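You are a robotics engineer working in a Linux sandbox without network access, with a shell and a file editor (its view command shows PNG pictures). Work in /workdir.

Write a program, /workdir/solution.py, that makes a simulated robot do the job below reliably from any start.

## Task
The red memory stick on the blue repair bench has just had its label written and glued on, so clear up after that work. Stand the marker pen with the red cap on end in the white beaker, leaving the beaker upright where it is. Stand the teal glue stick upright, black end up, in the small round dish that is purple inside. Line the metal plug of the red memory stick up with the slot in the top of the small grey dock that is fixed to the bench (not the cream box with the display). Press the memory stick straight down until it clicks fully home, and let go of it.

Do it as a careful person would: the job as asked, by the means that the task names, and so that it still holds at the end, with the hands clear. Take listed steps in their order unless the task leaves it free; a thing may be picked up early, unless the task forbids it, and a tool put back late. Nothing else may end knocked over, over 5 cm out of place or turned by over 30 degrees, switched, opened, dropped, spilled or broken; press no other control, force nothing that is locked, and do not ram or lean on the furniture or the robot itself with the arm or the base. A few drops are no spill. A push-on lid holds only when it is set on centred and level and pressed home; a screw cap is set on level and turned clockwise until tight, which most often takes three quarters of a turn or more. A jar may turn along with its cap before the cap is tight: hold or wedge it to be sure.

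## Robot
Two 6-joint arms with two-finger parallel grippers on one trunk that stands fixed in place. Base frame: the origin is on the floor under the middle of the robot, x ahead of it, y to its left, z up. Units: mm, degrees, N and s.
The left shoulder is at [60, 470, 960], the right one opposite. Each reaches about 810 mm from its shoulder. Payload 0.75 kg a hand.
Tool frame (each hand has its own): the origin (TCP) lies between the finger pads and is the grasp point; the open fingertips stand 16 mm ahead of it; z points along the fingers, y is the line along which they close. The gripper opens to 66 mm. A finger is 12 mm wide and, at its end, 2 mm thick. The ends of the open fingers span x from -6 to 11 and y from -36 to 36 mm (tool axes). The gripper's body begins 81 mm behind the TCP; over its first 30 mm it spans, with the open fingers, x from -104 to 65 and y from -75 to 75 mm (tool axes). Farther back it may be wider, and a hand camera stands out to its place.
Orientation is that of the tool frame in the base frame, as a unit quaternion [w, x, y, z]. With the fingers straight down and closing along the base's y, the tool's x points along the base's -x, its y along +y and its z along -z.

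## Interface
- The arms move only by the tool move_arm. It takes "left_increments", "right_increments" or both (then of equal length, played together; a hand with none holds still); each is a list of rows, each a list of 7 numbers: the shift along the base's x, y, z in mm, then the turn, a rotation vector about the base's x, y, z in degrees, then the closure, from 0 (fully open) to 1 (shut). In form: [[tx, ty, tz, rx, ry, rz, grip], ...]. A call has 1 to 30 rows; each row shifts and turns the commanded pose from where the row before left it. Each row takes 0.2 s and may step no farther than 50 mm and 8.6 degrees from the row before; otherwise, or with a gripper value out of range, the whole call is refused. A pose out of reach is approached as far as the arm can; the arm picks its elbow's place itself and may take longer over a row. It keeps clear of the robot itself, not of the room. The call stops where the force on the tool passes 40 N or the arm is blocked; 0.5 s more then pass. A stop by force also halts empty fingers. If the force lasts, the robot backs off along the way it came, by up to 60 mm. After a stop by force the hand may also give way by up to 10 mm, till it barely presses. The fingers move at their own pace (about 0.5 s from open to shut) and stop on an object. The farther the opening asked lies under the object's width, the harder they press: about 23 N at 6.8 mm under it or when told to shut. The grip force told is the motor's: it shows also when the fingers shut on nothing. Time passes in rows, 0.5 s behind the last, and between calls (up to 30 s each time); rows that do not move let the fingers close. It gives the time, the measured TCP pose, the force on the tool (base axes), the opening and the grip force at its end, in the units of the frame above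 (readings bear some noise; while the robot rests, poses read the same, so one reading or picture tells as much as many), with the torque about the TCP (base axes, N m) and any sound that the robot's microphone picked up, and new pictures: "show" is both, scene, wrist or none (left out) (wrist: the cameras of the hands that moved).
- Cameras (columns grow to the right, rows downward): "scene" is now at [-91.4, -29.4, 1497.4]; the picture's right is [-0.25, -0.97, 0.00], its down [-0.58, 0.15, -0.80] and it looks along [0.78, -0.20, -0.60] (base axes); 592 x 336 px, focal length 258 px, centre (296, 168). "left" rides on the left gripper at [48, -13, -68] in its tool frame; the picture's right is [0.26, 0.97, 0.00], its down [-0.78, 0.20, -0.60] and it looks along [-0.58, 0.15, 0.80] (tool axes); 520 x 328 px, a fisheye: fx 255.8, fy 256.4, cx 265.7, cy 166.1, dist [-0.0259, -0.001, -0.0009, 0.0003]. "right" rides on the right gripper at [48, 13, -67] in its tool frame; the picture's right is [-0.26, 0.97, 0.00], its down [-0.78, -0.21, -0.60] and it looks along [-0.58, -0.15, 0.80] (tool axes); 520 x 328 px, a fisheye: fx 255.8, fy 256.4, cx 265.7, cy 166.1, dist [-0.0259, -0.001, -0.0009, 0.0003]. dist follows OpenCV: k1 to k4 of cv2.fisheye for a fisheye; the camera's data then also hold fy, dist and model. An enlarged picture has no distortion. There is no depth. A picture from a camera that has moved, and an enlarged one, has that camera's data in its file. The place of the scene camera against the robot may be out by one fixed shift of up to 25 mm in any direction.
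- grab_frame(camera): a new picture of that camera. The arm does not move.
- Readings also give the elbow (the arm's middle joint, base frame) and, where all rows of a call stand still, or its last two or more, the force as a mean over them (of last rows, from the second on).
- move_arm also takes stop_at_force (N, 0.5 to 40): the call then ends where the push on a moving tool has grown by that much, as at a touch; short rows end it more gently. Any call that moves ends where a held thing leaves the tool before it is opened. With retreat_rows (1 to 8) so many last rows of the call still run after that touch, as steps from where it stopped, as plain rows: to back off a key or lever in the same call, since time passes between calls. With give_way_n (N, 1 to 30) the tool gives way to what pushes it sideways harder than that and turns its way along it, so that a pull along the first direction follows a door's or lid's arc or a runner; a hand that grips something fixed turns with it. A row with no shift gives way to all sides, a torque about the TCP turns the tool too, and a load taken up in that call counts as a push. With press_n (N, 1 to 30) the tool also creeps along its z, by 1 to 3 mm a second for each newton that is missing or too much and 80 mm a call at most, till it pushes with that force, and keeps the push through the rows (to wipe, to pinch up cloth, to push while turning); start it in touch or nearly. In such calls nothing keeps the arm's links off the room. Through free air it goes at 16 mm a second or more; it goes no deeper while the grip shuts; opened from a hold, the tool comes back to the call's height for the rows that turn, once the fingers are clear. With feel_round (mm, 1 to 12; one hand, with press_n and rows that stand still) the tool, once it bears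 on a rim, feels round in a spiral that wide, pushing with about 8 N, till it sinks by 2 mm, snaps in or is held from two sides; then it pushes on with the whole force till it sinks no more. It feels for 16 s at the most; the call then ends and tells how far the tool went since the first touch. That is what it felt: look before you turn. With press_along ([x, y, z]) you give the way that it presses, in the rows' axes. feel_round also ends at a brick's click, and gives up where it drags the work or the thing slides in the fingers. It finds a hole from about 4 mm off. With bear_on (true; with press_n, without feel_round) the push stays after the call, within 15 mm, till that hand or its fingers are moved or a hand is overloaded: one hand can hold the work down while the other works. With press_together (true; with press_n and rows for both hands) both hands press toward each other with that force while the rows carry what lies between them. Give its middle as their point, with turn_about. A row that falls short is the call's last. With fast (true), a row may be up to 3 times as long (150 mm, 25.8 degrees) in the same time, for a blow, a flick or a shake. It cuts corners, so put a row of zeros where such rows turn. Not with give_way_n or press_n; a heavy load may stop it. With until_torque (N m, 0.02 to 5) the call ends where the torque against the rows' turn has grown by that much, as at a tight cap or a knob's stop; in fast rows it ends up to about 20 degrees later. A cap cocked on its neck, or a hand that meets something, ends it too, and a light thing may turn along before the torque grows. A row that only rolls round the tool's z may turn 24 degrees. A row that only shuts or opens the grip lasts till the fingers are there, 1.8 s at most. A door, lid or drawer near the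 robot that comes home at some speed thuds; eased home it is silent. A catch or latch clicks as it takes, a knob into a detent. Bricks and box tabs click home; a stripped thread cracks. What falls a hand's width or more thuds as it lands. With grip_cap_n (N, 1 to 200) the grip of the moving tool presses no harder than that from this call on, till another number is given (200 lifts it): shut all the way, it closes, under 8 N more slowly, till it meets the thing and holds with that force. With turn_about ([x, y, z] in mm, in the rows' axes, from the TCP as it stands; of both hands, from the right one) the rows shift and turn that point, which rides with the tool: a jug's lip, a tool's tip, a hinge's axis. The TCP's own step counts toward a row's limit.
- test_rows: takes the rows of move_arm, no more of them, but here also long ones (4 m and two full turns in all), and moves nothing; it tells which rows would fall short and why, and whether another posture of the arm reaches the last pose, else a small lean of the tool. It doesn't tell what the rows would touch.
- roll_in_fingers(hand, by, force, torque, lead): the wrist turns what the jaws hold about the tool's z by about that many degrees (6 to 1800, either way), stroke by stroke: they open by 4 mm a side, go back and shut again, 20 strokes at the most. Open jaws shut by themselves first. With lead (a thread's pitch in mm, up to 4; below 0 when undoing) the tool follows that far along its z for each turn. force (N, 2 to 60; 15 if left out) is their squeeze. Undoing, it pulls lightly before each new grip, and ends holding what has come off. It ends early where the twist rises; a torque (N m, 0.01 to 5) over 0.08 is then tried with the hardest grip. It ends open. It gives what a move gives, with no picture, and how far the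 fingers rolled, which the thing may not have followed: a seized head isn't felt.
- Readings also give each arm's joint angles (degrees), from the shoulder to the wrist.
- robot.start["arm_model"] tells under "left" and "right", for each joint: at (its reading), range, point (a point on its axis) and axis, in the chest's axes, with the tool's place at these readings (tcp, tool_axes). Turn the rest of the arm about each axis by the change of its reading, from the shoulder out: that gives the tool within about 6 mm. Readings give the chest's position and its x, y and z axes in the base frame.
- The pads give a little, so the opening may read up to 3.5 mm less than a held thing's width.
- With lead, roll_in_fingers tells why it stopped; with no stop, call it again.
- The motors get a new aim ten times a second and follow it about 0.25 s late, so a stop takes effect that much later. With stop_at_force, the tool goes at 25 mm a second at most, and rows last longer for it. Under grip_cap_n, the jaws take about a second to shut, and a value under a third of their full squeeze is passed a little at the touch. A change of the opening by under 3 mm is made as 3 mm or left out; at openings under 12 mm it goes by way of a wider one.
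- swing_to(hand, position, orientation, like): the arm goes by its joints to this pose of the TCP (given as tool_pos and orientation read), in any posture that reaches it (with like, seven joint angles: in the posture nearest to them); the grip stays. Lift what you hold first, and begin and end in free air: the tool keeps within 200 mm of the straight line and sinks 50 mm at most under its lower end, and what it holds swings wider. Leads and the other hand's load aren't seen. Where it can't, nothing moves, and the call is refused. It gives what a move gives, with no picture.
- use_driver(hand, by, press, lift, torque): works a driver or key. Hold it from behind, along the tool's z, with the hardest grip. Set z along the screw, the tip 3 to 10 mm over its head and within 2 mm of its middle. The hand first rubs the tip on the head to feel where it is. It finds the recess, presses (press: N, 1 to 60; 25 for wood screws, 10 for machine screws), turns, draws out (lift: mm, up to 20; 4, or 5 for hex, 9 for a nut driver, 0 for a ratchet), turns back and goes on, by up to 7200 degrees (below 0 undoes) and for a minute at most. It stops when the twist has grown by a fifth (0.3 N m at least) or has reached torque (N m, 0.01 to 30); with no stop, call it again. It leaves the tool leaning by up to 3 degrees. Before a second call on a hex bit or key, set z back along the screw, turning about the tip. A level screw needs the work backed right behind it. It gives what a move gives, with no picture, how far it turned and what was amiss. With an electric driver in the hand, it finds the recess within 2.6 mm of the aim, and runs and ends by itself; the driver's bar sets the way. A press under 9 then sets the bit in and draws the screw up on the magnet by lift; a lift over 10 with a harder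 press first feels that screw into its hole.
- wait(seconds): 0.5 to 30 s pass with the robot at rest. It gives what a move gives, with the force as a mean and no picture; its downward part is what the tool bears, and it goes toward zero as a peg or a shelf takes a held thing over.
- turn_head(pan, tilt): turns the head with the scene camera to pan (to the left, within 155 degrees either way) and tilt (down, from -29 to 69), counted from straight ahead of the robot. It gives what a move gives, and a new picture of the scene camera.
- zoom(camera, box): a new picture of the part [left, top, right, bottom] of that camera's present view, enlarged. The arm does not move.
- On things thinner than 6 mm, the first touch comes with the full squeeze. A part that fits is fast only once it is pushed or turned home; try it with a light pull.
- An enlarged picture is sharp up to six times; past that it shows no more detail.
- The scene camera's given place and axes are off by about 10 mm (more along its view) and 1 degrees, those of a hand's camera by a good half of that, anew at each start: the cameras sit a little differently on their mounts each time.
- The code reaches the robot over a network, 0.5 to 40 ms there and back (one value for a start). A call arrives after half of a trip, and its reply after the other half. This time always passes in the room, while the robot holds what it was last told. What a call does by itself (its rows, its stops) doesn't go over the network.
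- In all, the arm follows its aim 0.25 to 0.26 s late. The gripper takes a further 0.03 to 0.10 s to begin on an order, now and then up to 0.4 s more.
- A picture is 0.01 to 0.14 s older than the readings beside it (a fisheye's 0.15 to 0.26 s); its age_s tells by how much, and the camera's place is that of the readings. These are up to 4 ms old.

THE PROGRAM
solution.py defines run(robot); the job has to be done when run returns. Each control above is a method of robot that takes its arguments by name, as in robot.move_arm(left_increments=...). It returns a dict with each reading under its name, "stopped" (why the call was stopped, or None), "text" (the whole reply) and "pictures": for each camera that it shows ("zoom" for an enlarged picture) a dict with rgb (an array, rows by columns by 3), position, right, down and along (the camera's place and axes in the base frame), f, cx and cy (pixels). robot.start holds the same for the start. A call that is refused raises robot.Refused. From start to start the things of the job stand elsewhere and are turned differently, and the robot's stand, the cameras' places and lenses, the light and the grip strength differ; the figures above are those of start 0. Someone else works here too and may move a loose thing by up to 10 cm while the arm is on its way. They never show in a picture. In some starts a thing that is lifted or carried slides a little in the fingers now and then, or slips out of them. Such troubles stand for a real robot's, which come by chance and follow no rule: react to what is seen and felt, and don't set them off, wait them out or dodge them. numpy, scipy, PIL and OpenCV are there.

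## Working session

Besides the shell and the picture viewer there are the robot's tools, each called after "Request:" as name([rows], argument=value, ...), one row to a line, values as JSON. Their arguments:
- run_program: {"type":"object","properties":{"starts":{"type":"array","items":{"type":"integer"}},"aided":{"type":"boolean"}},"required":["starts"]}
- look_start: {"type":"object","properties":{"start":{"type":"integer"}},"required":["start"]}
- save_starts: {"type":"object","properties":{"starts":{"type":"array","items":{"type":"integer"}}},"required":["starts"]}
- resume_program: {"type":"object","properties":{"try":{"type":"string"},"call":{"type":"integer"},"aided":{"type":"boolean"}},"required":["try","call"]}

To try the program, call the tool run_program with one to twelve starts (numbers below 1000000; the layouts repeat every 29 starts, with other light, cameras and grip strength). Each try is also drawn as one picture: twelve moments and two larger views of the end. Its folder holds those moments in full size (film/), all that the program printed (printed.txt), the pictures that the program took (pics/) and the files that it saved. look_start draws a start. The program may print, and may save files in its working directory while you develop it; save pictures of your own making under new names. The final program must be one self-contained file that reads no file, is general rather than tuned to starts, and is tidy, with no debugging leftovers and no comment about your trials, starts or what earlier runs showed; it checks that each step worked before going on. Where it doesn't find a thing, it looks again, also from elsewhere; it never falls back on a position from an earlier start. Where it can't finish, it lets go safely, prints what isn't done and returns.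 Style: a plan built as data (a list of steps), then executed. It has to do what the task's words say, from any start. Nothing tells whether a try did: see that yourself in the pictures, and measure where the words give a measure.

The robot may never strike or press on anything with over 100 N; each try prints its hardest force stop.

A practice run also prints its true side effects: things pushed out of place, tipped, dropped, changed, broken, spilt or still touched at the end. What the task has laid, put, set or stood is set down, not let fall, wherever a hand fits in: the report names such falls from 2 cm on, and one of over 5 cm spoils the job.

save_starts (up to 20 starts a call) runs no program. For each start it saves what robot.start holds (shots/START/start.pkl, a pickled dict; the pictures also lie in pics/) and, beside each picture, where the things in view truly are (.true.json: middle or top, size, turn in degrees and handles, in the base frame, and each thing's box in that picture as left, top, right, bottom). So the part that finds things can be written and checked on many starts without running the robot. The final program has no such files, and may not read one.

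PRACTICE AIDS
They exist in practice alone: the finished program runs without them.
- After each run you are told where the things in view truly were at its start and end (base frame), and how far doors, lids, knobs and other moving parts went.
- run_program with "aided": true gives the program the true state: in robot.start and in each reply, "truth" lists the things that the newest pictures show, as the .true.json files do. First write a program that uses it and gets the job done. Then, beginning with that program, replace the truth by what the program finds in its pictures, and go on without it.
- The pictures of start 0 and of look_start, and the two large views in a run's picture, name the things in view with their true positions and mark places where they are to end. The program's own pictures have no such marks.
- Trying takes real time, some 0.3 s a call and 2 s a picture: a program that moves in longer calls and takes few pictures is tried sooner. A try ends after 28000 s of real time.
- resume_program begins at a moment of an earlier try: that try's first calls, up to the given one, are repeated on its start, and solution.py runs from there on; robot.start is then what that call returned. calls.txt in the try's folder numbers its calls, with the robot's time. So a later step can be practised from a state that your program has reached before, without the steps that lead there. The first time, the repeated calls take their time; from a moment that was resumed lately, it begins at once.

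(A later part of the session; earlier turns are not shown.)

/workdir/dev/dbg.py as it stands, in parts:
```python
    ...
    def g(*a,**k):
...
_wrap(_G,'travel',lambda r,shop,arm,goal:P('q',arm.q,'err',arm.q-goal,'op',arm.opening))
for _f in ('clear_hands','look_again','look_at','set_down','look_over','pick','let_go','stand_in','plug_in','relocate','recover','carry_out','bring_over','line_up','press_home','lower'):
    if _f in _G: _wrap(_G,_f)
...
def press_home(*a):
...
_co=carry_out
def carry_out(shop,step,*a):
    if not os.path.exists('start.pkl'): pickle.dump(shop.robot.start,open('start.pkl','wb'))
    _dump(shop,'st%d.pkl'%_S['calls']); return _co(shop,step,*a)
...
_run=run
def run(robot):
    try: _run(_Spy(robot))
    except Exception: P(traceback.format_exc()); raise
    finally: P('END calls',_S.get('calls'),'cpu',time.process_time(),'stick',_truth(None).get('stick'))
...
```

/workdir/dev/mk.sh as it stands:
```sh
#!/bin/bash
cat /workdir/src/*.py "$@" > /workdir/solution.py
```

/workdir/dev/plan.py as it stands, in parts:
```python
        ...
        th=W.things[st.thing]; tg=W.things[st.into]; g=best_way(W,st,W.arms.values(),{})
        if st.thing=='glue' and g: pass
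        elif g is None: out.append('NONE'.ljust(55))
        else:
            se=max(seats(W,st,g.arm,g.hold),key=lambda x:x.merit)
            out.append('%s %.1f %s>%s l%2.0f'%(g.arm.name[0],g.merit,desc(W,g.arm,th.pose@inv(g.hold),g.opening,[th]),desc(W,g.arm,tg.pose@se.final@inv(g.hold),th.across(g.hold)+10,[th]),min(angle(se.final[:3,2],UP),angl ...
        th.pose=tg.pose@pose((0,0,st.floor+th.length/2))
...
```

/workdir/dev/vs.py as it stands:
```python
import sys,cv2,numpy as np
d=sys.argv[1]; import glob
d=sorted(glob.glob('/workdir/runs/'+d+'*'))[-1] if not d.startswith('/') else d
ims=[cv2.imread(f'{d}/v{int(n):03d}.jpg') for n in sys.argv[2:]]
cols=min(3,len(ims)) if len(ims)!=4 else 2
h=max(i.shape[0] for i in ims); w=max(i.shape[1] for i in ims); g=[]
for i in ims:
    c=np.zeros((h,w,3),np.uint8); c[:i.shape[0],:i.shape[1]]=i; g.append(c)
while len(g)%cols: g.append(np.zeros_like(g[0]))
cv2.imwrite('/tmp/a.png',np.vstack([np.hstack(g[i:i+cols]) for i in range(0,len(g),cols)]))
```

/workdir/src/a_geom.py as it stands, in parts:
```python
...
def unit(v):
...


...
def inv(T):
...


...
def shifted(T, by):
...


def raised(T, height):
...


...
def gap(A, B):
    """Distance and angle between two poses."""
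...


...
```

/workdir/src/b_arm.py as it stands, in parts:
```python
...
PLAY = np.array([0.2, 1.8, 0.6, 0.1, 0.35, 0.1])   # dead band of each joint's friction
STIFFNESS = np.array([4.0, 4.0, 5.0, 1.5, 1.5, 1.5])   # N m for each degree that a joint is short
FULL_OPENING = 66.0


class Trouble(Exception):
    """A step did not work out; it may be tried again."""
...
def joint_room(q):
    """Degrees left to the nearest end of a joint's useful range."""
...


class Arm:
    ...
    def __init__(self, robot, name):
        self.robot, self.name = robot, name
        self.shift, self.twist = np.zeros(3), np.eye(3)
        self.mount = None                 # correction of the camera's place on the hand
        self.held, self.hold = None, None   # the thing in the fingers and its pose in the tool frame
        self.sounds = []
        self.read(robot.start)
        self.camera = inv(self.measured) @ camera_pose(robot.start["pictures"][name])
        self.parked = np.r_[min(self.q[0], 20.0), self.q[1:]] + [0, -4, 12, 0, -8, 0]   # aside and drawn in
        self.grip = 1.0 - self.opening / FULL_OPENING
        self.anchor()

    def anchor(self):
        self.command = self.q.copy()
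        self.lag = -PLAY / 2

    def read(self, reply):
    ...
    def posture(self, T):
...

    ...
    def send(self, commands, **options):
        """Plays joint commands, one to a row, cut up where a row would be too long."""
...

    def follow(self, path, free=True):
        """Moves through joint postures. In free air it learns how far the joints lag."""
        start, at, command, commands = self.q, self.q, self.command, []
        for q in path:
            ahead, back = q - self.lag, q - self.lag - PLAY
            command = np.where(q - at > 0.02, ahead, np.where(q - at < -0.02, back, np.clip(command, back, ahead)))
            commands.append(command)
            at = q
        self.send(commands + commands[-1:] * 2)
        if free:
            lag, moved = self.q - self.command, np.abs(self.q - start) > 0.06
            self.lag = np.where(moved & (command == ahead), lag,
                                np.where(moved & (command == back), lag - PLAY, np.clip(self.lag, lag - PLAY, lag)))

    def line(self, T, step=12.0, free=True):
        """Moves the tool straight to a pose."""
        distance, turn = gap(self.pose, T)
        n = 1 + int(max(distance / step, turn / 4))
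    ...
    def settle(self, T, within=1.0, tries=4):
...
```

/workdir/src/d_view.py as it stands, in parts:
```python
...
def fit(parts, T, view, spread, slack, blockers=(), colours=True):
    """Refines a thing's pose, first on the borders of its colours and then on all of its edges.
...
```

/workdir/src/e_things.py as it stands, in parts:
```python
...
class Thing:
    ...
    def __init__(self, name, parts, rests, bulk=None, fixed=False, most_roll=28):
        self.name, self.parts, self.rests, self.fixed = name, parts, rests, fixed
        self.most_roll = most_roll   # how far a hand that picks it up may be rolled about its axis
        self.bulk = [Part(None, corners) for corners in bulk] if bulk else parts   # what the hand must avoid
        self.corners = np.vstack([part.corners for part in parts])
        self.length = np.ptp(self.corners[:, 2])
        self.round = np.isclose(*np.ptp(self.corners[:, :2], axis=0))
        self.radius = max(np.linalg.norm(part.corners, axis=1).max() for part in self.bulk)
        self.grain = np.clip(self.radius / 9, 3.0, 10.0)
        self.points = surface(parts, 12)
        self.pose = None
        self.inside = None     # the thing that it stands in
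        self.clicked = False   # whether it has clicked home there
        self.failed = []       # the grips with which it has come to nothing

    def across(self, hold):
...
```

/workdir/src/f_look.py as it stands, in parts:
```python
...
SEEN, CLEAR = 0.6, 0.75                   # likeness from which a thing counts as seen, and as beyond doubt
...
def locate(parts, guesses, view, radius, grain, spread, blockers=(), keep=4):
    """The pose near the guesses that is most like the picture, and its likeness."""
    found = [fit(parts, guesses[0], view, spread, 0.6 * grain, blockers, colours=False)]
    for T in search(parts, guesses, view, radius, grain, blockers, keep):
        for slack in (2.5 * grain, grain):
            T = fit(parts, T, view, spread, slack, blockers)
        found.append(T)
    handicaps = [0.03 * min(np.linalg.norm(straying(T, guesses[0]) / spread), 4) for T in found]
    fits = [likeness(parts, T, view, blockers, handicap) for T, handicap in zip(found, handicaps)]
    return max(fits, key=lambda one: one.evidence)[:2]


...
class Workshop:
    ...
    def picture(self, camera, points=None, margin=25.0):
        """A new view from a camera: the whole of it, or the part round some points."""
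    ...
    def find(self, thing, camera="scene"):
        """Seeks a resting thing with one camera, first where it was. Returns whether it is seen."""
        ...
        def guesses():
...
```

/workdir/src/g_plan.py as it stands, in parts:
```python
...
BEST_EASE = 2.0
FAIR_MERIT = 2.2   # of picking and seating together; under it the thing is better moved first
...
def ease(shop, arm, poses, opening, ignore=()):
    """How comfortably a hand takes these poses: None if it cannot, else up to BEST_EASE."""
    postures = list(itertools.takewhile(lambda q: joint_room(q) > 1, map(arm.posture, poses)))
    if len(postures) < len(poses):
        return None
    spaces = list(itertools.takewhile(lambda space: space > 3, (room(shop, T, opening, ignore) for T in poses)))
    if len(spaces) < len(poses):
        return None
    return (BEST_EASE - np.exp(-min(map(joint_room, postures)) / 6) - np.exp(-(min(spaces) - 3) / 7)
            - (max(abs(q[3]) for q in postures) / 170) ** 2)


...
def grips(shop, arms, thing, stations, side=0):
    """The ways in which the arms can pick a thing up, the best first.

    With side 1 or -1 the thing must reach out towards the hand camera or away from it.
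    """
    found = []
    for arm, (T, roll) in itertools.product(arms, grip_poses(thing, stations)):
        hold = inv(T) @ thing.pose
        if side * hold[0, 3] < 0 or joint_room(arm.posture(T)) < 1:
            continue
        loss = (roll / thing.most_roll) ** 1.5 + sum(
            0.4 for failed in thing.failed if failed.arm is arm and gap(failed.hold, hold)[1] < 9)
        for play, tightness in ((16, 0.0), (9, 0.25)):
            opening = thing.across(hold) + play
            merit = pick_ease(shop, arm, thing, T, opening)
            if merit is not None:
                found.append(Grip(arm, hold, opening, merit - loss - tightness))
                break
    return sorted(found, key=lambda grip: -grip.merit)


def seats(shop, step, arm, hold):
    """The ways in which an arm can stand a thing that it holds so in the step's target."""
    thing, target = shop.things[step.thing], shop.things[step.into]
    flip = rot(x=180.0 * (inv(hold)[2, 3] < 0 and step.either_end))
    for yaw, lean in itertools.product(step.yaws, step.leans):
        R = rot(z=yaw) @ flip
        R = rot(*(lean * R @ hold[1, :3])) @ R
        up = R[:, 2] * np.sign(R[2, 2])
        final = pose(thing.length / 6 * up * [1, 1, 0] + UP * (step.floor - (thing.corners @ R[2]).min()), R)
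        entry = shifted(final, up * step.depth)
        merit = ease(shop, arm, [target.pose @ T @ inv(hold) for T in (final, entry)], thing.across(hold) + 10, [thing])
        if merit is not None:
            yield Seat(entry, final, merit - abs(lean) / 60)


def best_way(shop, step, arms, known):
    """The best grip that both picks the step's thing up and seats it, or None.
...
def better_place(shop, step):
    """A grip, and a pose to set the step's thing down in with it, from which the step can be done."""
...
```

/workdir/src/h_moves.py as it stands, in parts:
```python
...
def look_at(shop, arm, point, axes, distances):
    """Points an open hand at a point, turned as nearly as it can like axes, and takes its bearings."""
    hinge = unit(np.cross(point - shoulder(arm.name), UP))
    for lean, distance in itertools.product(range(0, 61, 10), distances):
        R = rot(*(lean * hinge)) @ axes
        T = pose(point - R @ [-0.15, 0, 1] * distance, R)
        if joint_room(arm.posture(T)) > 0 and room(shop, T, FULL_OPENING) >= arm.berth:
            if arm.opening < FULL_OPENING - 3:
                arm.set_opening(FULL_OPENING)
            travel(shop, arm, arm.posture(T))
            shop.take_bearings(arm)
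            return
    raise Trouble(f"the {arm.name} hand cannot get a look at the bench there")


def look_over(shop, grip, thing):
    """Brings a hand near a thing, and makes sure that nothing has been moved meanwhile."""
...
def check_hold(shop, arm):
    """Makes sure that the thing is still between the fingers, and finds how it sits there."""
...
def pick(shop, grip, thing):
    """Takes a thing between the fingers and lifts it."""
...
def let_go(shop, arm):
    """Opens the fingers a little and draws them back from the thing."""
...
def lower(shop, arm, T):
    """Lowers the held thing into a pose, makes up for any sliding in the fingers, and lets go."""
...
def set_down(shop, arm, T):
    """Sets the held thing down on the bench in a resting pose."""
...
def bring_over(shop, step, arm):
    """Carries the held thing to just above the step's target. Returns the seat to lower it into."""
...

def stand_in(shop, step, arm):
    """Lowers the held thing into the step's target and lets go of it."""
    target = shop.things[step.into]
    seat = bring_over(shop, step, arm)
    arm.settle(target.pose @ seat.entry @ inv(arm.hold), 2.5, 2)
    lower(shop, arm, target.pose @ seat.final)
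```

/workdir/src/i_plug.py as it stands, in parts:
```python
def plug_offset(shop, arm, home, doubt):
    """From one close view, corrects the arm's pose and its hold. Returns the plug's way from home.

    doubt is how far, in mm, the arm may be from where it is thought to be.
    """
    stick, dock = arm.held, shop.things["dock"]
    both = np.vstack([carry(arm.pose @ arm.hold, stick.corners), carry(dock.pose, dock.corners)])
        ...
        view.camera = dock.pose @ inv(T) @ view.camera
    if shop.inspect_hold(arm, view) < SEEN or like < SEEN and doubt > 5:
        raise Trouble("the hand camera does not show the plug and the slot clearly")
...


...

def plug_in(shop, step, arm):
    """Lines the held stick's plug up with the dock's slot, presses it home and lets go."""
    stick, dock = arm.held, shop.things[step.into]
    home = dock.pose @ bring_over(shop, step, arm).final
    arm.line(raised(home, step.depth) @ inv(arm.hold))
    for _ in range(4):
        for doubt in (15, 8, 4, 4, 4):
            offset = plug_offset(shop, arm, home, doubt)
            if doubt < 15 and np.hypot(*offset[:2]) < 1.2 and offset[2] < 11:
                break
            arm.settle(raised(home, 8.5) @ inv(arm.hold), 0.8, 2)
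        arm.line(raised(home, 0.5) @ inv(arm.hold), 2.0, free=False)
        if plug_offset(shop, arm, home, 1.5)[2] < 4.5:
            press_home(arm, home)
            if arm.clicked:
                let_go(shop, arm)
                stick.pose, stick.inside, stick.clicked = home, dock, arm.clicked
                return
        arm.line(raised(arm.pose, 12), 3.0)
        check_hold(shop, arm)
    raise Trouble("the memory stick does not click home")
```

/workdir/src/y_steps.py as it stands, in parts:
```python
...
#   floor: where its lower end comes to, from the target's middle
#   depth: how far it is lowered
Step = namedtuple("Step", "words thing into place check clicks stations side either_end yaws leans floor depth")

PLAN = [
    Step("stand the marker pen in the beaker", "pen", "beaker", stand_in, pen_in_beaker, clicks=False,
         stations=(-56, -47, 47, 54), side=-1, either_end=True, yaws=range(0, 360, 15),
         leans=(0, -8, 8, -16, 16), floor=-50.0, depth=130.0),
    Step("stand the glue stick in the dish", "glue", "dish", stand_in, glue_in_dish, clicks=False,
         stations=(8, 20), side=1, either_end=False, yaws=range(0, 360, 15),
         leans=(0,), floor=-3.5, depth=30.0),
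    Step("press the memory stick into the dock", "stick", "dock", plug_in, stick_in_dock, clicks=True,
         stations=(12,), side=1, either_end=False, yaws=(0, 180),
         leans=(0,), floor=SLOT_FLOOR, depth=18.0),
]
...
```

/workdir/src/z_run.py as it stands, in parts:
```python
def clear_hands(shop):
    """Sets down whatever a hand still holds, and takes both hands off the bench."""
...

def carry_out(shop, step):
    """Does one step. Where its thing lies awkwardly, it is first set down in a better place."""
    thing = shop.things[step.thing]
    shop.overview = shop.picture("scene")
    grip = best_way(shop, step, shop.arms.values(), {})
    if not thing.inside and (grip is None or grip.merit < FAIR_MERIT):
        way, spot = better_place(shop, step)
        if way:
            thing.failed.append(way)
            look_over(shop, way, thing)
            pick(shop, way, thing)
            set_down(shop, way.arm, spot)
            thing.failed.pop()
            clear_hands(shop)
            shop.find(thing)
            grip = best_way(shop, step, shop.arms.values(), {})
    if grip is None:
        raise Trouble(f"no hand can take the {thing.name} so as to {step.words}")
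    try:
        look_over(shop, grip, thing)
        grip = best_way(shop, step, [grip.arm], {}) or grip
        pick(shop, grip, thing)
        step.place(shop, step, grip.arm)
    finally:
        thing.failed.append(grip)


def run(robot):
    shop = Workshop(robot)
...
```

```bash
cd /workdir; python3 - <<'E'
def sub(f,a,b):
    s=open(f).read(); assert s.count(a)==1,(f,a,s.count(a)); open(f,'w').write(s.replace(a,b))
sub('src/f_look.py','''    found = [fit(parts, guesses[0], view, spread, 0.6 * grain, blockers, colours=False)]
''','''    found = [fit(parts, guesses[0], view, spread, share * grain, blockers, colours=False) for share in (0.6, 1.8)]
''')
sub('src/b_arm.py','''        self.anchor()

    def anchor(self):
        self.command = self.q.copy()
        self.lag = -PLAY / 2
''','''        self.command = self.q.copy()
        self.lag = -PLAY / 2   # where each joint comes to rest against its command, moving up
''')
sub('src/b_arm.py','''                self.anchor()
                raise Trouble(f"the {self.name} arm was stopped: {self.reply['stopped']}")
''','''                self.command = self.q - np.clip(0, self.lag, self.lag + PLAY)
                raise Trouble(f"the {self.name} arm was {self.reply['stopped']}")
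''')
sub('src/b_arm.py','''    def follow(self, path, free=True):
        """Moves through joint postures. In free air it learns how far the joints lag."""
''','''    def follow(self, path, free=True, restarts=3):
        """Moves through joint postures. In free air it learns how far the joints lag.

        With the elbow stretched, friction alone can read as a force that stops the arm; it then goes on.
        """
''')
sub('src/b_arm.py','''        self.send(commands + commands[-1:] * 2)
        if free:
''','''        try:
            self.send(commands + commands[-1:] * 2)
        except Trouble as stop:
            if not (free and restarts and self.q[2] < STRETCHED and "force" in str(stop)):
                raise
            reached = np.abs(np.array(path) - self.q).max(1).argmin()
            return self.follow(path[reached:], free, restarts - 1)
        if free:
''')
sub('src/b_arm.py','FULL_OPENING = 66.0\n','STRETCHED = 55.0   # elbow angle under which the arm is near the end of its reach\nFULL_OPENING = 66.0\n')
sub('src/g_plan.py','''    return (BEST_EASE - np.exp(-min(map(joint_room, postures)) / 6) - np.exp(-(min(spaces) - 3) / 7)
            - (max(abs(q[3]) for q in postures) / 170) ** 2)
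''','''    stretch = max(0, STRETCHED - min(q[2] for q in postures)) / 90
    return (BEST_EASE - np.exp(-min(map(joint_room, postures)) / 6) - np.exp(-(min(spaces) - 3) / 7)
            - stretch - (max(abs(q[3]) for q in postures) / 170) ** 2)
''')
sub('src/g_plan.py','''            0.4 for failed in thing.failed if failed.arm is arm and gap(failed.hold, hold)[1] < 9)''','''            0.4 for tried in thing.tried if tried.arm is arm and gap(tried.hold, hold)[1] < 9)''')
sub('src/e_things.py','''        self.failed = []       # the grips with which it has come to nothing
''','''        self.tried = []        # the grips used on it so far; a new try should differ
''')
sub('src/h_moves.py','''    for lean, distance in itertools.product(range(0, 61, 10), distances):
''','''    for spare, lean, distance in itertools.product((15, 0), range(0, 61, 10), distances):
''')
sub('src/h_moves.py','''        if joint_room(arm.posture(T)) > 0 and room''','''        if joint_room(arm.posture(T)) > spare and room''')
sub('src/h_moves.py','''def stand_in(shop, step, arm):
    """Lowers the held thing into the step's target and lets go of it."""
    target = shop.things[step.into]
    seat = bring_over(shop, step, arm)
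    arm.settle(target.pose @ seat.entry @ inv(arm.hold), 2.5, 2)
    lower(shop, arm, target.pose @ seat.final)
''','''def sink_in(shop, step, arm):
    """Lowers the held thing through the mouth of the step's target to its floor, and lets go."""
    thing, target = arm.held, shop.things[step.into]
    seat = bring_over(shop, step, arm)
    arm.settle(target.pose @ seat.entry @ inv(arm.hold), 2.5, 2)
    arm.settle(target.pose @ seat.final @ inv(arm.hold), 2.0, 2)
    thing.inside = target
    let_go(shop, arm)


def stand_on(shop, step, arm):
    """Sets the held thing down on the step's target, so that it stands by itself."""
    target = shop.things[step.into]
    seat = bring_over(shop, step, arm)
    arm.settle(target.pose @ seat.entry @ inv(arm.hold), 2.5, 2)
    lower(shop, arm, target.pose @ seat.final)
''')
sub('src/y_steps.py','"beaker", stand_in','"beaker", sink_in')
sub('src/y_steps.py','"dish", stand_in','"dish", stand_on')
sub('src/y_steps.py','''stations=(8, 20), side=1, either_end=False, yaws=range(0, 360, 15),
         leans=(0,)''','''stations=(7, 18), side=1, either_end=False, yaws=range(0, 360, 15),
         leans=(0, -4, 4)''')
sub('src/g_plan.py','merit - abs(lean) / 60)','merit - 0.3 * abs(lean) / max(*step.leans, 1))')
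s=open('src/z_run.py').read()
a=s.index('def carry_out'); b=s.index('def run(')
s=s[:a]+'''def carry_out(shop, step):
    """Does one step. Where its thing lies awkwardly, it is first set down in a better place."""
    thing = shop.things[step.thing]
    shop.overview = shop.picture("scene")
    grip = best_way(shop, step, shop.arms.values(), {})
    if not thing.inside and (grip is None or grip.merit < FAIR_MERIT):
        way, spot = better_place(shop, step)
        if way:
            thing.tried.append(way)
            look_over(shop, way, thing)
            pick(shop, way, thing)
            set_down(shop, way.arm, spot)
            thing.tried.clear()
            clear_hands(shop)
            shop.find(thing)
            grip = best_way(shop, step, shop.arms.values(), {})
    if grip is None:
        raise Trouble(f"no hand can take the {thing.name} so as to {step.words}")
    try:
        look_over(shop, grip, thing)
        grip = best_way(shop, step, [grip.arm], {}) or grip
    finally:
        thing.tried.append(grip)
    pick(shop, grip, thing)
    step.place(shop, step, grip.arm)


'''+s[b:]
open('src/z_run.py','w').write(s)
sub('dev/dbg.py',"'let_go','stand_in',","'let_go','sink_in','stand_on',")
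sub('dev/plan.py',"        if st.thing=='glue' and g: pass\n        elif g is None","        if g is None")
sub('dev/plan.py',"'%s %.1f %s>%s l%2.0f'%(g.arm.name[0],g.merit,","'%s %.1f s%2.0f %s>%s l%2.0f'%(g.arm.name[0],g.merit,abs(inv(g.hold)[2,3]),")
E
python3 dev/plan.py
```

```text
 0 r 3.1 s61 hd -27 t31/ 7 lo j18 r26>hd   8 t60/ 0 up j16 r12 l 0 | l 3.9 s22 hd -15 t45/ 0 lo j29 r45>hd -45 t45/ 0 lo j27 r40 l 0 | l 3.0 s18 hd-120 t26/ 7 up j27 r21>hd -52 t65/ 0 lo j14 r23 l 0 4.2
 1 r 3.0 s60 hd  90 t36/ 7 lo j20 r12>hd   7 t55/ 0 up j27 r12 l 0 | l 4.0 s22 hd -30 t35/ 0 lo j25 r43>hd -45 t35/ 0 lo j31 r37 l 0 | l 3.1 s17 hd-135 t20/ 0 up j34 r28>hd -45 t70/ 0 lo j17 r22 l 0 2.4
 2 r 3.0 s62 hd  -8 t33/14 lo j24 r15>hd  46 t60/ 0 up j20 r12 l 0 | l 3.9 s22 hd  30 t45/ 0 lo j36 r38>hd -45 t45/ 0 lo j28 r36 l 0 | l 3.0 s18 hd-120 t26/ 7 up j27 r21>hd -52 t65/ 0 lo j14 r23 l 0 4.2
 3 r 2.5 s58 hd  -9 t29/21 lo j23 r22>hd   9 t62/ 0 up j17 r11 l 8 | l 3.9 s22 hd -75 t45/ 0 lo j39 r38>hd -45 t45/ 0 lo j27 r42 l 0 | l 3.0 s18 hd-120 t26/ 7 up j27 r21>hd -52 t65/ 0 lo j14 r23 l 0 4.8
 4 r 3.1 s59 hd -33 t31/ 7 lo j21 r24>hd   8 t60/ 0 up j19 r10 l 0 | l 4.0 s22 hd -45 t35/ 0 lo j28 r39>hd -45 t35/ 0 lo j30 r37 l 0 | l 2.8 s20 hd-123 t31/ 7 up j26 r11>hd -52 t60/ 0 lo j12 r23 l 0 4.6
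 5 r 2.5 s61 hd   2 t32/21 lo j22 r21>hd   9 t65/ 0 up j16 r10 l 0 | l 4.0 s22 hd -45 t35/ 0 lo j34 r38>hd -45 t35/ 0 lo j35 r45 l 0 | l 1.8 s19 hd-108 t28/14 up j30 r 5>hd -59 t65/ 0 lo j27 r23 l 0 3.0
 6 r 1.8 s62 hd  86 t37/28 lo j14 r16>hd  43 t65/ 0 up j15 r11 l 0 | l 4.0 s22 hd -30 t35/ 0 lo j23 r45>hd -45 t35/ 0 lo j36 r40 l 0 | l 3.1 s18 hd-120 t26/ 7 up j36 r20>hd -52 t65/ 0 lo j22 r23 l 0 2.4
 7 r 2.4 s61 hd   1 t32/21 lo j20 r21>hd  39 t65/ 0 up j17 r10 l 0 | l 4.0 s22 hd -30 t35/ 0 lo j27 r45>hd -45 t35/ 0 lo j33 r45 l 0 | l 2.7 s20 hd-123 t31/ 7 up j24 r 7>hd -52 t60/ 0 lo j18 r23 l 0 3.9
 8 r 3.1 s60 hd  57 t40/ 0 lo j25 r18>hd  45 t58/ 0 up j23 r 9 l 8 | l 3.9 s22 hd -45 t45/ 0 lo j25 r42>hd -45 t45/ 0 lo j27 r45 l 0 | l 1.8 s19 hd-108 t28/14 up j18 r 8>hd -59 t65/ 0 lo j26 r23 l 0 1.5
 9 r 3.2 s60 hd -29 t36/ 7 lo j20 r21>hd  53 t55/ 0 up j27 r12 l 0 | l 3.9 s22 hd -30 t45/ 0 lo j24 r45>hd -45 t45/ 0 lo j26 r42 l 0 | l 3.0 s18 hd-120 t26/ 7 up j27 r21>hd -52 t65/ 0 lo j14 r23 l 0 3.8
10 r 1.9 s60 hd   0 t37/28 lo j17 r16>hd  47 t65/ 0 up j15 r 9 l 0 | l 4.0 s22 hd -30 t35/ 0 lo j25 r45>hd -45 t35/ 0 lo j32 r45 l 0 | l 2.5 s20 hd-112 t33/14 up j29 r14>hd -59 t60/ 0 lo j26 r24 l 0 3.7
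11 r 3.4 s60 hd -24 t30/ 0 lo j28 r27>hd  45 t60/ 0 up j24 r11 l 0 | l 3.8 s11 hd -75 t45/ 0 lo j35 r45>hd -45 t45/ 0 lo j22 r34 l 0 | l 2.4 s19 hd-108 t28/14 up j20 r24>hd -59 t65/ 0 lo j20 r23 l 0 4.3
12 r 3.4 s60 hd -17 t30/ 0 lo j31 r27>hd  -0 t60/ 0 up j24 r11 l 0 | l 3.9 s22 hd-105 t45/ 0 lo j32 r44>hd -30 t45/ 0 lo j27 r37 l 0 | l 3.0 s18 hd-120 t26/ 7 up j27 r21>hd -52 t65/ 0 lo j14 r23 l 0 3.6
13 r 3.2 s60 hd -16 t36/ 7 lo j23 r19>hd   8 t55/ 0 up j24 r12 l 0 | l 3.9 s22 hd -15 t45/ 0 lo j31 r45>hd -30 t45/ 0 lo j27 r41 l 0 | l 3.0 s18 hd-120 t26/ 7 up j27 r21>hd -52 t65/ 0 lo j14 r23 l 0 3.4
14 r 2.7 s60 hd -22 t33/14 lo j17 r20>hd   1 t60/ 0 up j27 r10 l 0 | l 4.0 s22 hd -45 t35/ 0 lo j31 r33>hd -45 t35/ 0 lo j35 r45 l 0 | l 2.1 s22 hd-116 t37/14 up j29 r 6>hd -59 t55/ 0 lo j21 r24 l 0 4.0
15 r 3.1 s61 hd 121 t31/ 7 lo j20 r26>hd   7 t60/ 0 up j19 r12 l 0 | l 4.0 s22 hd -45 t35/ 0 lo j29 r39>hd -45 t35/ 0 lo j31 r44 l 0 | l 2.7 s20 hd-123 t31/ 7 up j26 r 8>hd -52 t60/ 0 lo j12 r23 l 0 4.5
16 r 2.7 s62 hd  72 t33/14 lo j35 r 9>hd  -1 t60/ 0 up j24 r12 l 0 | l 4.0 s22 hd -45 t35/ 0 lo j27 r45>hd -45 t35/ 0 lo j31 r45 l 0 | l 2.8 s20 hd-123 t31/ 7 up j26 r 9>hd -52 t60/ 0 lo j12 r23 l 0 3.1
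17 r 2.6 s60 hd 101 t36/21 lo j20 r19>hd   6 t60/ 0 up j19 r11 l 0 | l 3.9 s22 hd -45 t45/ 0 lo j23 r30>hd -45 t45/ 0 lo j21 r45 l 0 | l 2.5 s20 hd-112 t33/14 up j31 r16>hd -59 t60/ 0 lo j21 r24 l 0 3.9
18 r 3.6 s61 hd -27 t35/ 0 lo j24 r25>hd  45 t55/ 0 up j24 r13 l 0 | l 3.9 s22 hd  15 t45/ 0 lo j36 r39>hd -45 t45/ 0 lo j28 r40 l 0 | l 3.0 s18 hd-120 t26/ 7 up j27 r21>hd -52 t65/ 0 lo j14 r23 l 0 4.5
19 r 2.9 s62 hd -35 t33/14 lo j18 r23>hd  46 t60/ 0 up j23 r12 l 0 | l 4.0 s22 hd -45 t35/ 0 lo j25 r45>hd -45 t35/ 0 lo j35 r41 l 0 | l 1.7 s14 hd-100 t12/ 7 up j29 r 6>hd -52 t80/ 0 lo j17 r 6 l 0 4.3
20 r 2.9 s59 hd -36 t31/ 7 lo j17 r26>hd  38 t60/ 0 up j20 r10 l 0 | l 3.9 s22 hd -45 t35/ 0 lo j30 r39>hd -45 t35/ 0 lo j28 r40 l 0 | l 3.0 s18 hd-120 t26/ 7 up j27 r20>hd -52 t65/ 0 lo j14 r23 l 0 5.1
21 r 1.6 s57 hd  63 t31/28 lo j23 r15>hd  43 t67/ 0 up j13 r 8 l 8 | l 3.9 s22 hd  -0 t45/ 0 lo j34 r34>hd -30 t45/ 0 lo j27 r34 l 0 | l 3.1 s18 hd-120 t26/ 7 up j25 r21>hd -52 t65/ 0 lo j19 r23 l 0 2.9
22 r 3.3 s60 hd 106 t25/ 0 lo j30 r22>hd  60 t57/ 0 up j18 r14 l 8 | l 3.9 s22 hd -60 t35/ 0 lo j23 r45>hd -30 t35/ 0 lo j23 r40 l 0 | l 3.2 s17 hd-135 t20/ 0 up j52 r28>hd -45 t70/ 0 lo j17 r22 l 0 5.0
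23 r 3.3 s60 hd -12 t36/ 7 lo j24 r23>hd   8 t55/ 0 up j23 r12 l 0 | l 3.9 s22 hd -15 t45/ 0 lo j24 r27>hd -45 t45/ 0 lo j27 r40 l 0 | l 3.0 s18 hd-120 t26/ 7 up j27 r21>hd -52 t65/ 0 lo j14 r23 l 0 2.3
24 r 2.7 s60 hd -17 t24/14 lo j19 r26>hd  46 t62/ 0 up j15 r12 l 8 | l 3.8 s22 hd -15 t45/ 0 lo j28 r40>hd -45 t45/ 0 lo j25 r34 l 0 | l 3.0 s18 hd-120 t26/ 7 up j27 r21>hd -52 t65/ 0 lo j14 r23 l 0 4.2
25 r 3.5 s60 hd -12 t30/ 0 lo j31 r27>hd  45 t60/ 0 up j22 r11 l 0 | l 3.9 s11 hd -45 t35/ 0 lo j26 r42>hd -30 t35/ 0 lo j26 r30 l 0 | l 3.0 s18 hd-120 t26/ 7 up j27 r21>hd -52 t65/ 0 lo j14 r23 l 0 3.3
26 r 2.7 s60 hd  43 t36/21 lo j23 r15>hd   6 t60/ 0 up j17 r11 l 0 | l 3.8 s11 hd  -0 t45/ 0 lo j32 r31>hd -45 t45/ 0 lo j22 r32 l 0 | l 2.4 s19 hd-108 t28/14 up j20 r24>hd -59 t65/ 0 lo j20 r23 l 0 1.9
27 r 2.1 s62 hd   9 t37/28 lo j19 r16>hd  17 t65/ 0 up j15 r11 l 0 | l 4.0 s22 hd -30 t35/ 0 lo j23 r45>hd -45 t35/ 0 lo j34 r41 l 0 | l 3.3 s17 hd-135 t20/ 0 up j32 r28>hd -45 t70/ 0 lo j21 r22 l 0 6.1
28 r 3.1 s59 hd 112 t31/ 7 lo j21 r26>hd  37 t60/ 0 up j17 r10 l 0 | l 3.8 s11 hd -45 t35/ 0 lo j23 r45>hd -30 t35/ 0 lo j24 r34 l 0 | l 3.0 s18 hd-120 t26/ 7 up j27 r21>hd -52 t65/ 0 lo j14 r23 l 0 7.1
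```

```bash
cd /workdir; grep -n "does not show the plug" -B42 runs/020_start31/log.txt | cut -c1-190; dev/mk.sh dev/dbg.py
```

```text
434-    locate v183 red 3 like 0.0 d [-1.3 -2.3  0. ] [ 0.  -0.  -3.9]
435-    locate v184 red 3 like 0.07 d [ 2.1 -1.2  0. ] [ 0.  -0.  -0.6]
436-    locate v185 red 3 like 0.1 d [1.9 0.6 0. ] [-0.   0.   1.4]
437-    locate v186 red 3 like 0.01 d [2.3 0.1 0. ] [ 0.  0. -5.]
438-    locate v187 red 3 like 0.16 d [7.  7.7 0. ] [ 0.  -0.   0.5]
439-    locate v188 red 3 like 0.06 d [1.7 0.2 0. ] [-0.   0.   0.9]
440-    locate v189 red 3 like 0.0 d [ 0.4 -0.5  0. ] [-0.  -0.   0.3]
441-   UNSEEN (array([ 637.6, -190.3,  976.4]), [-0.01, -0.01, -1.0]) (array([ 623., -178.,  971.]), 12.0, 90)
442-  sight left memory stick #295
443-    locate v190 red 2 like 0.96 d [0.1 0.5 0.2] [0.8 0.1 0.2]
444- best_way stick #296
445-  -> grip(left m2.91 op34 at[ 1.7 13.7 17. ] z[-0.11, -0.93, -0.34] x[0.04, 0.34, -0.94])
446- pick grip(left m2.91 op34 at[ 1.7 13.7 17. ] z[-0.11, -0.93, -0.34] x[0.04, 0.34, -0.94]) memory stick #296
447-  travel left #297
448-   q [40.4 33.6 63.8 18.4 75.  80.9] err [ 0.4 -0.9  1.5 -0.2 -1.3  0.6] op 34.0
449-  sight left memory stick #298
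450-    locate v191 red 2 like 0.95 d [0.3 1.2 0.9] [ 0.4 -0.3 -0.7]
451-   line err [1.9 2.1 4.1] [-0.1 -0.4  0.2] op 34.0 F [ 4.3 -3.8  6.8] jr 31
452-   line err [ 0.5 -0.3  1.2] [-0.4 -0.2 -0. ] op 34.0 F [-4.2  4.3  3.2] jr 30
453-  sight left memory stick #301
454-    locate v192 red 2 like 0.95 d [ 0.4 -0.5 -0.3] [ 0.4 -0.4 -0. ]
455-   line err [-0.6 -2.1 -1.2] [ 0.   0.1 -0.1] op 34.0 F [ 7.3 -3.4  8.3] jr 29
456-   line err [-1.1 -0.3  0.9] [0.  0.1 0. ] op 22.8 F [ 18.2 -18.8   3.5] jr 29
457-   line err [-0.8 -0.5  0.8] [0.  0.1 0. ] op 23.2 F [-18.2  15.5   1.2] jr 29
458-   line err [-2.5  2.  -8.8] [ 0.6  0.6 -0.5] op 17.1 F [-2.4  1.4 -9.7] jr 30
459-  inspect_hold left #308
460-    locate v193 red 2 like 0.97 d [-0.   0.5 -0.4] [ 1.2 -0.2  1.7]
461-   hold: tool at [ 1.1 14.  16.8] z [-0.09, -0.93, -0.35] op 17.1 est [427.5  44.9 941.1] true (array([415.,  53., 941.]), 133.0, 90)
462- bring_over stick left #309
463-  best_seat stick left #309
464-   -> m1.26 tool z [0.59, -0.73, -0.35] x [-0.23, 0.26, -0.94]
465-  travel left #309
466-   q [  27.6   21.   103.8  127.9   26.1 -139.3] err [-0.5  0.3 -0.7  1.4  0.8 -1.2] op 17.1
467-  inspect_hold left #311
468-    locate v194 red 2 like 0.87 d [-0.1 -0.2  0. ] [ 0.4 -0.7  0. ]
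469-   hold: tool at [ 1.1 13.9 16.8] z [-0.09, -0.93, -0.36] op 17.1 est [569.7 119.3 977.1] true (array([567., 131., 976.]), 46.0, 4)
470-  line err [ 1.9 -0.   3.6] [-0.1 -0.3  0.2] op 17.1 F [2.7 0.  3.4] jr 16
471- plug_offset left #313
472-   locate v195 grey 2 like 0.53 d [ 12.1 -15.4 -12.5] [0.1 1.4 0.2]
473-  inspect_hold left #314
474-    locate v196 red 2 like 0.87 d [-0.  -0.1 -0. ] [0.3 0.4 0. ]
475-   hold: tool at [ 1.1 14.  16.7] z [-0.08, -0.93, -0.35] op 17.1 est [565.5 117.5 967.2] true (array([562., 130., 967.]), 46.0, 3)
476:  TROUBLE the hand camera does not show the plug and the slot clearly
```

```bash
cd /workdir; grep -A1 "plug_offset" runs/020_start31/log.txt | grep locate; python3 dev/vs.py 020_start31 195 $(grep -A1 "plug_offset" runs/020_start31/log.txt | grep locate | sed -n 2,3p | sed -E 's/.*v([0-9]+).*/\1/')
```

```text
   locate v195 grey 2 like 0.53 d [ 12.1 -15.4 -12.5] [0.1 1.4 0.2]
   locate v229 grey 2 like 0.81 d [-6.9  0.5  6.6] [-2.  -0.2 -1.7]
   locate v231 grey 2 like 0.82 d [ 0.6  0.1 -2.5] [2.6 1.5 1.2]
   locate v233 grey 2 like 0.75 d [ 0.8 -2.6  1.4] [-0.7 -0.4 -0.1]
   locate v235 grey 2 like 0.82 d [-0.2  1.1  0.4] [ 0.4  0.2 -0.1]
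```

View /tmp/a.png

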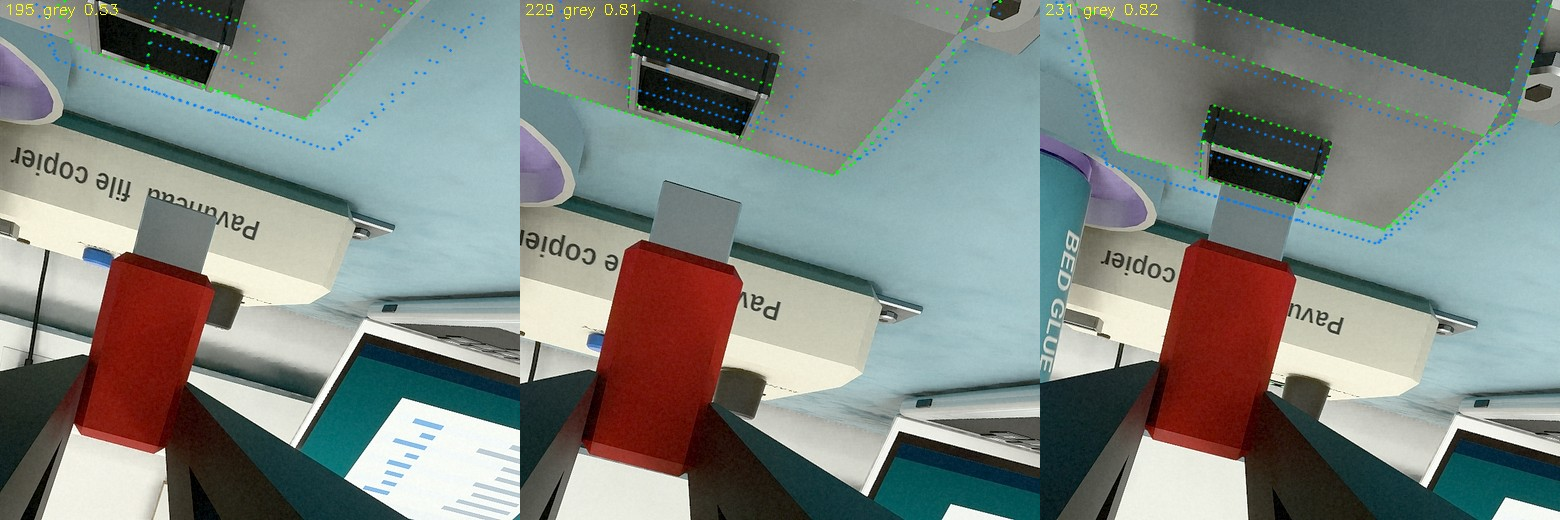

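```bash
cd /workdir; python3 - <<'E'
def sub(f,a,b):
    s=open(f).read(); assert s.count(a)==1,(f,a,s.count(a)); open(f,'w').write(s.replace(a,b))
sub('src/g_plan.py','''        entry = shifted(final, up * step.depth)
''','''        entry = shifted(final, up * step.depth - unit(R @ hold[2, :3] * [1, 1, 0]) * step.standoff)
''')
sub('src/y_steps.py','''#   depth: how far it is lowered
Step = namedtuple("Step", "words thing into place check clicks stations side either_end yaws leans floor depth")''','''#   depth, standoff: how far above that, and how far back, it is first held for a look
Step = namedtuple("Step", "words thing into place check clicks stations side either_end yaws leans "
                          "floor depth standoff")''')
sub('src/y_steps.py','depth=130.0','depth=130.0, standoff=0.0')
sub('src/y_steps.py','depth=30.0','depth=30.0, standoff=0.0')
sub('src/y_steps.py','depth=18.0','depth=18.0, standoff=30.0')
sub('src/i_plug.py','like < SEEN and doubt > 5','like < SEEN and doubt > 10')
s=open('src/i_plug.py').read()
a=s.index('def plug_in')
s=s[:a]+'''def plug_in(shop, step, arm):
    """Lines the held stick's plug up with the dock's slot, presses it home and lets go."""
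    stick, dock = arm.held, shop.things[step.into]
    seat = bring_over(shop, step, arm)
    home = dock.pose @ seat.final
    arm.line(dock.pose @ seat.entry @ inv(arm.hold))
    plug_offset(shop, arm, home, 16)
    for _ in range(4):
        for height, doubt in ((14, 7), (8.5, 4), (8.5, 4), (8.5, 4), (8.5, 4)):
            arm.settle(raised(home, height) @ inv(arm.hold), height / 10, 2)
            offset = plug_offset(shop, arm, home, doubt)
            if np.hypot(*offset[:2]) < 1.2 and offset[2] < 11:
                break
        arm.line(raised(home, 0.5) @ inv(arm.hold), 2.0, free=False)
        if plug_offset(shop, arm, home, 1.5)[2] < 4.5:
            press_home(arm, home)
            if arm.clicked:
                let_go(shop, arm)
                stick.pose, stick.inside, stick.clicked = home, dock, arm.clicked
                return
        arm.line(raised(arm.pose, 12), 3.0)
        check_hold(shop, arm)
    raise Trouble("the memory stick does not click home")
'''
open('src/i_plug.py','w').write(s)
E
dev/mk.sh dev/dbg.py; python3 -c "import solution"
```

```text
(no output)
```

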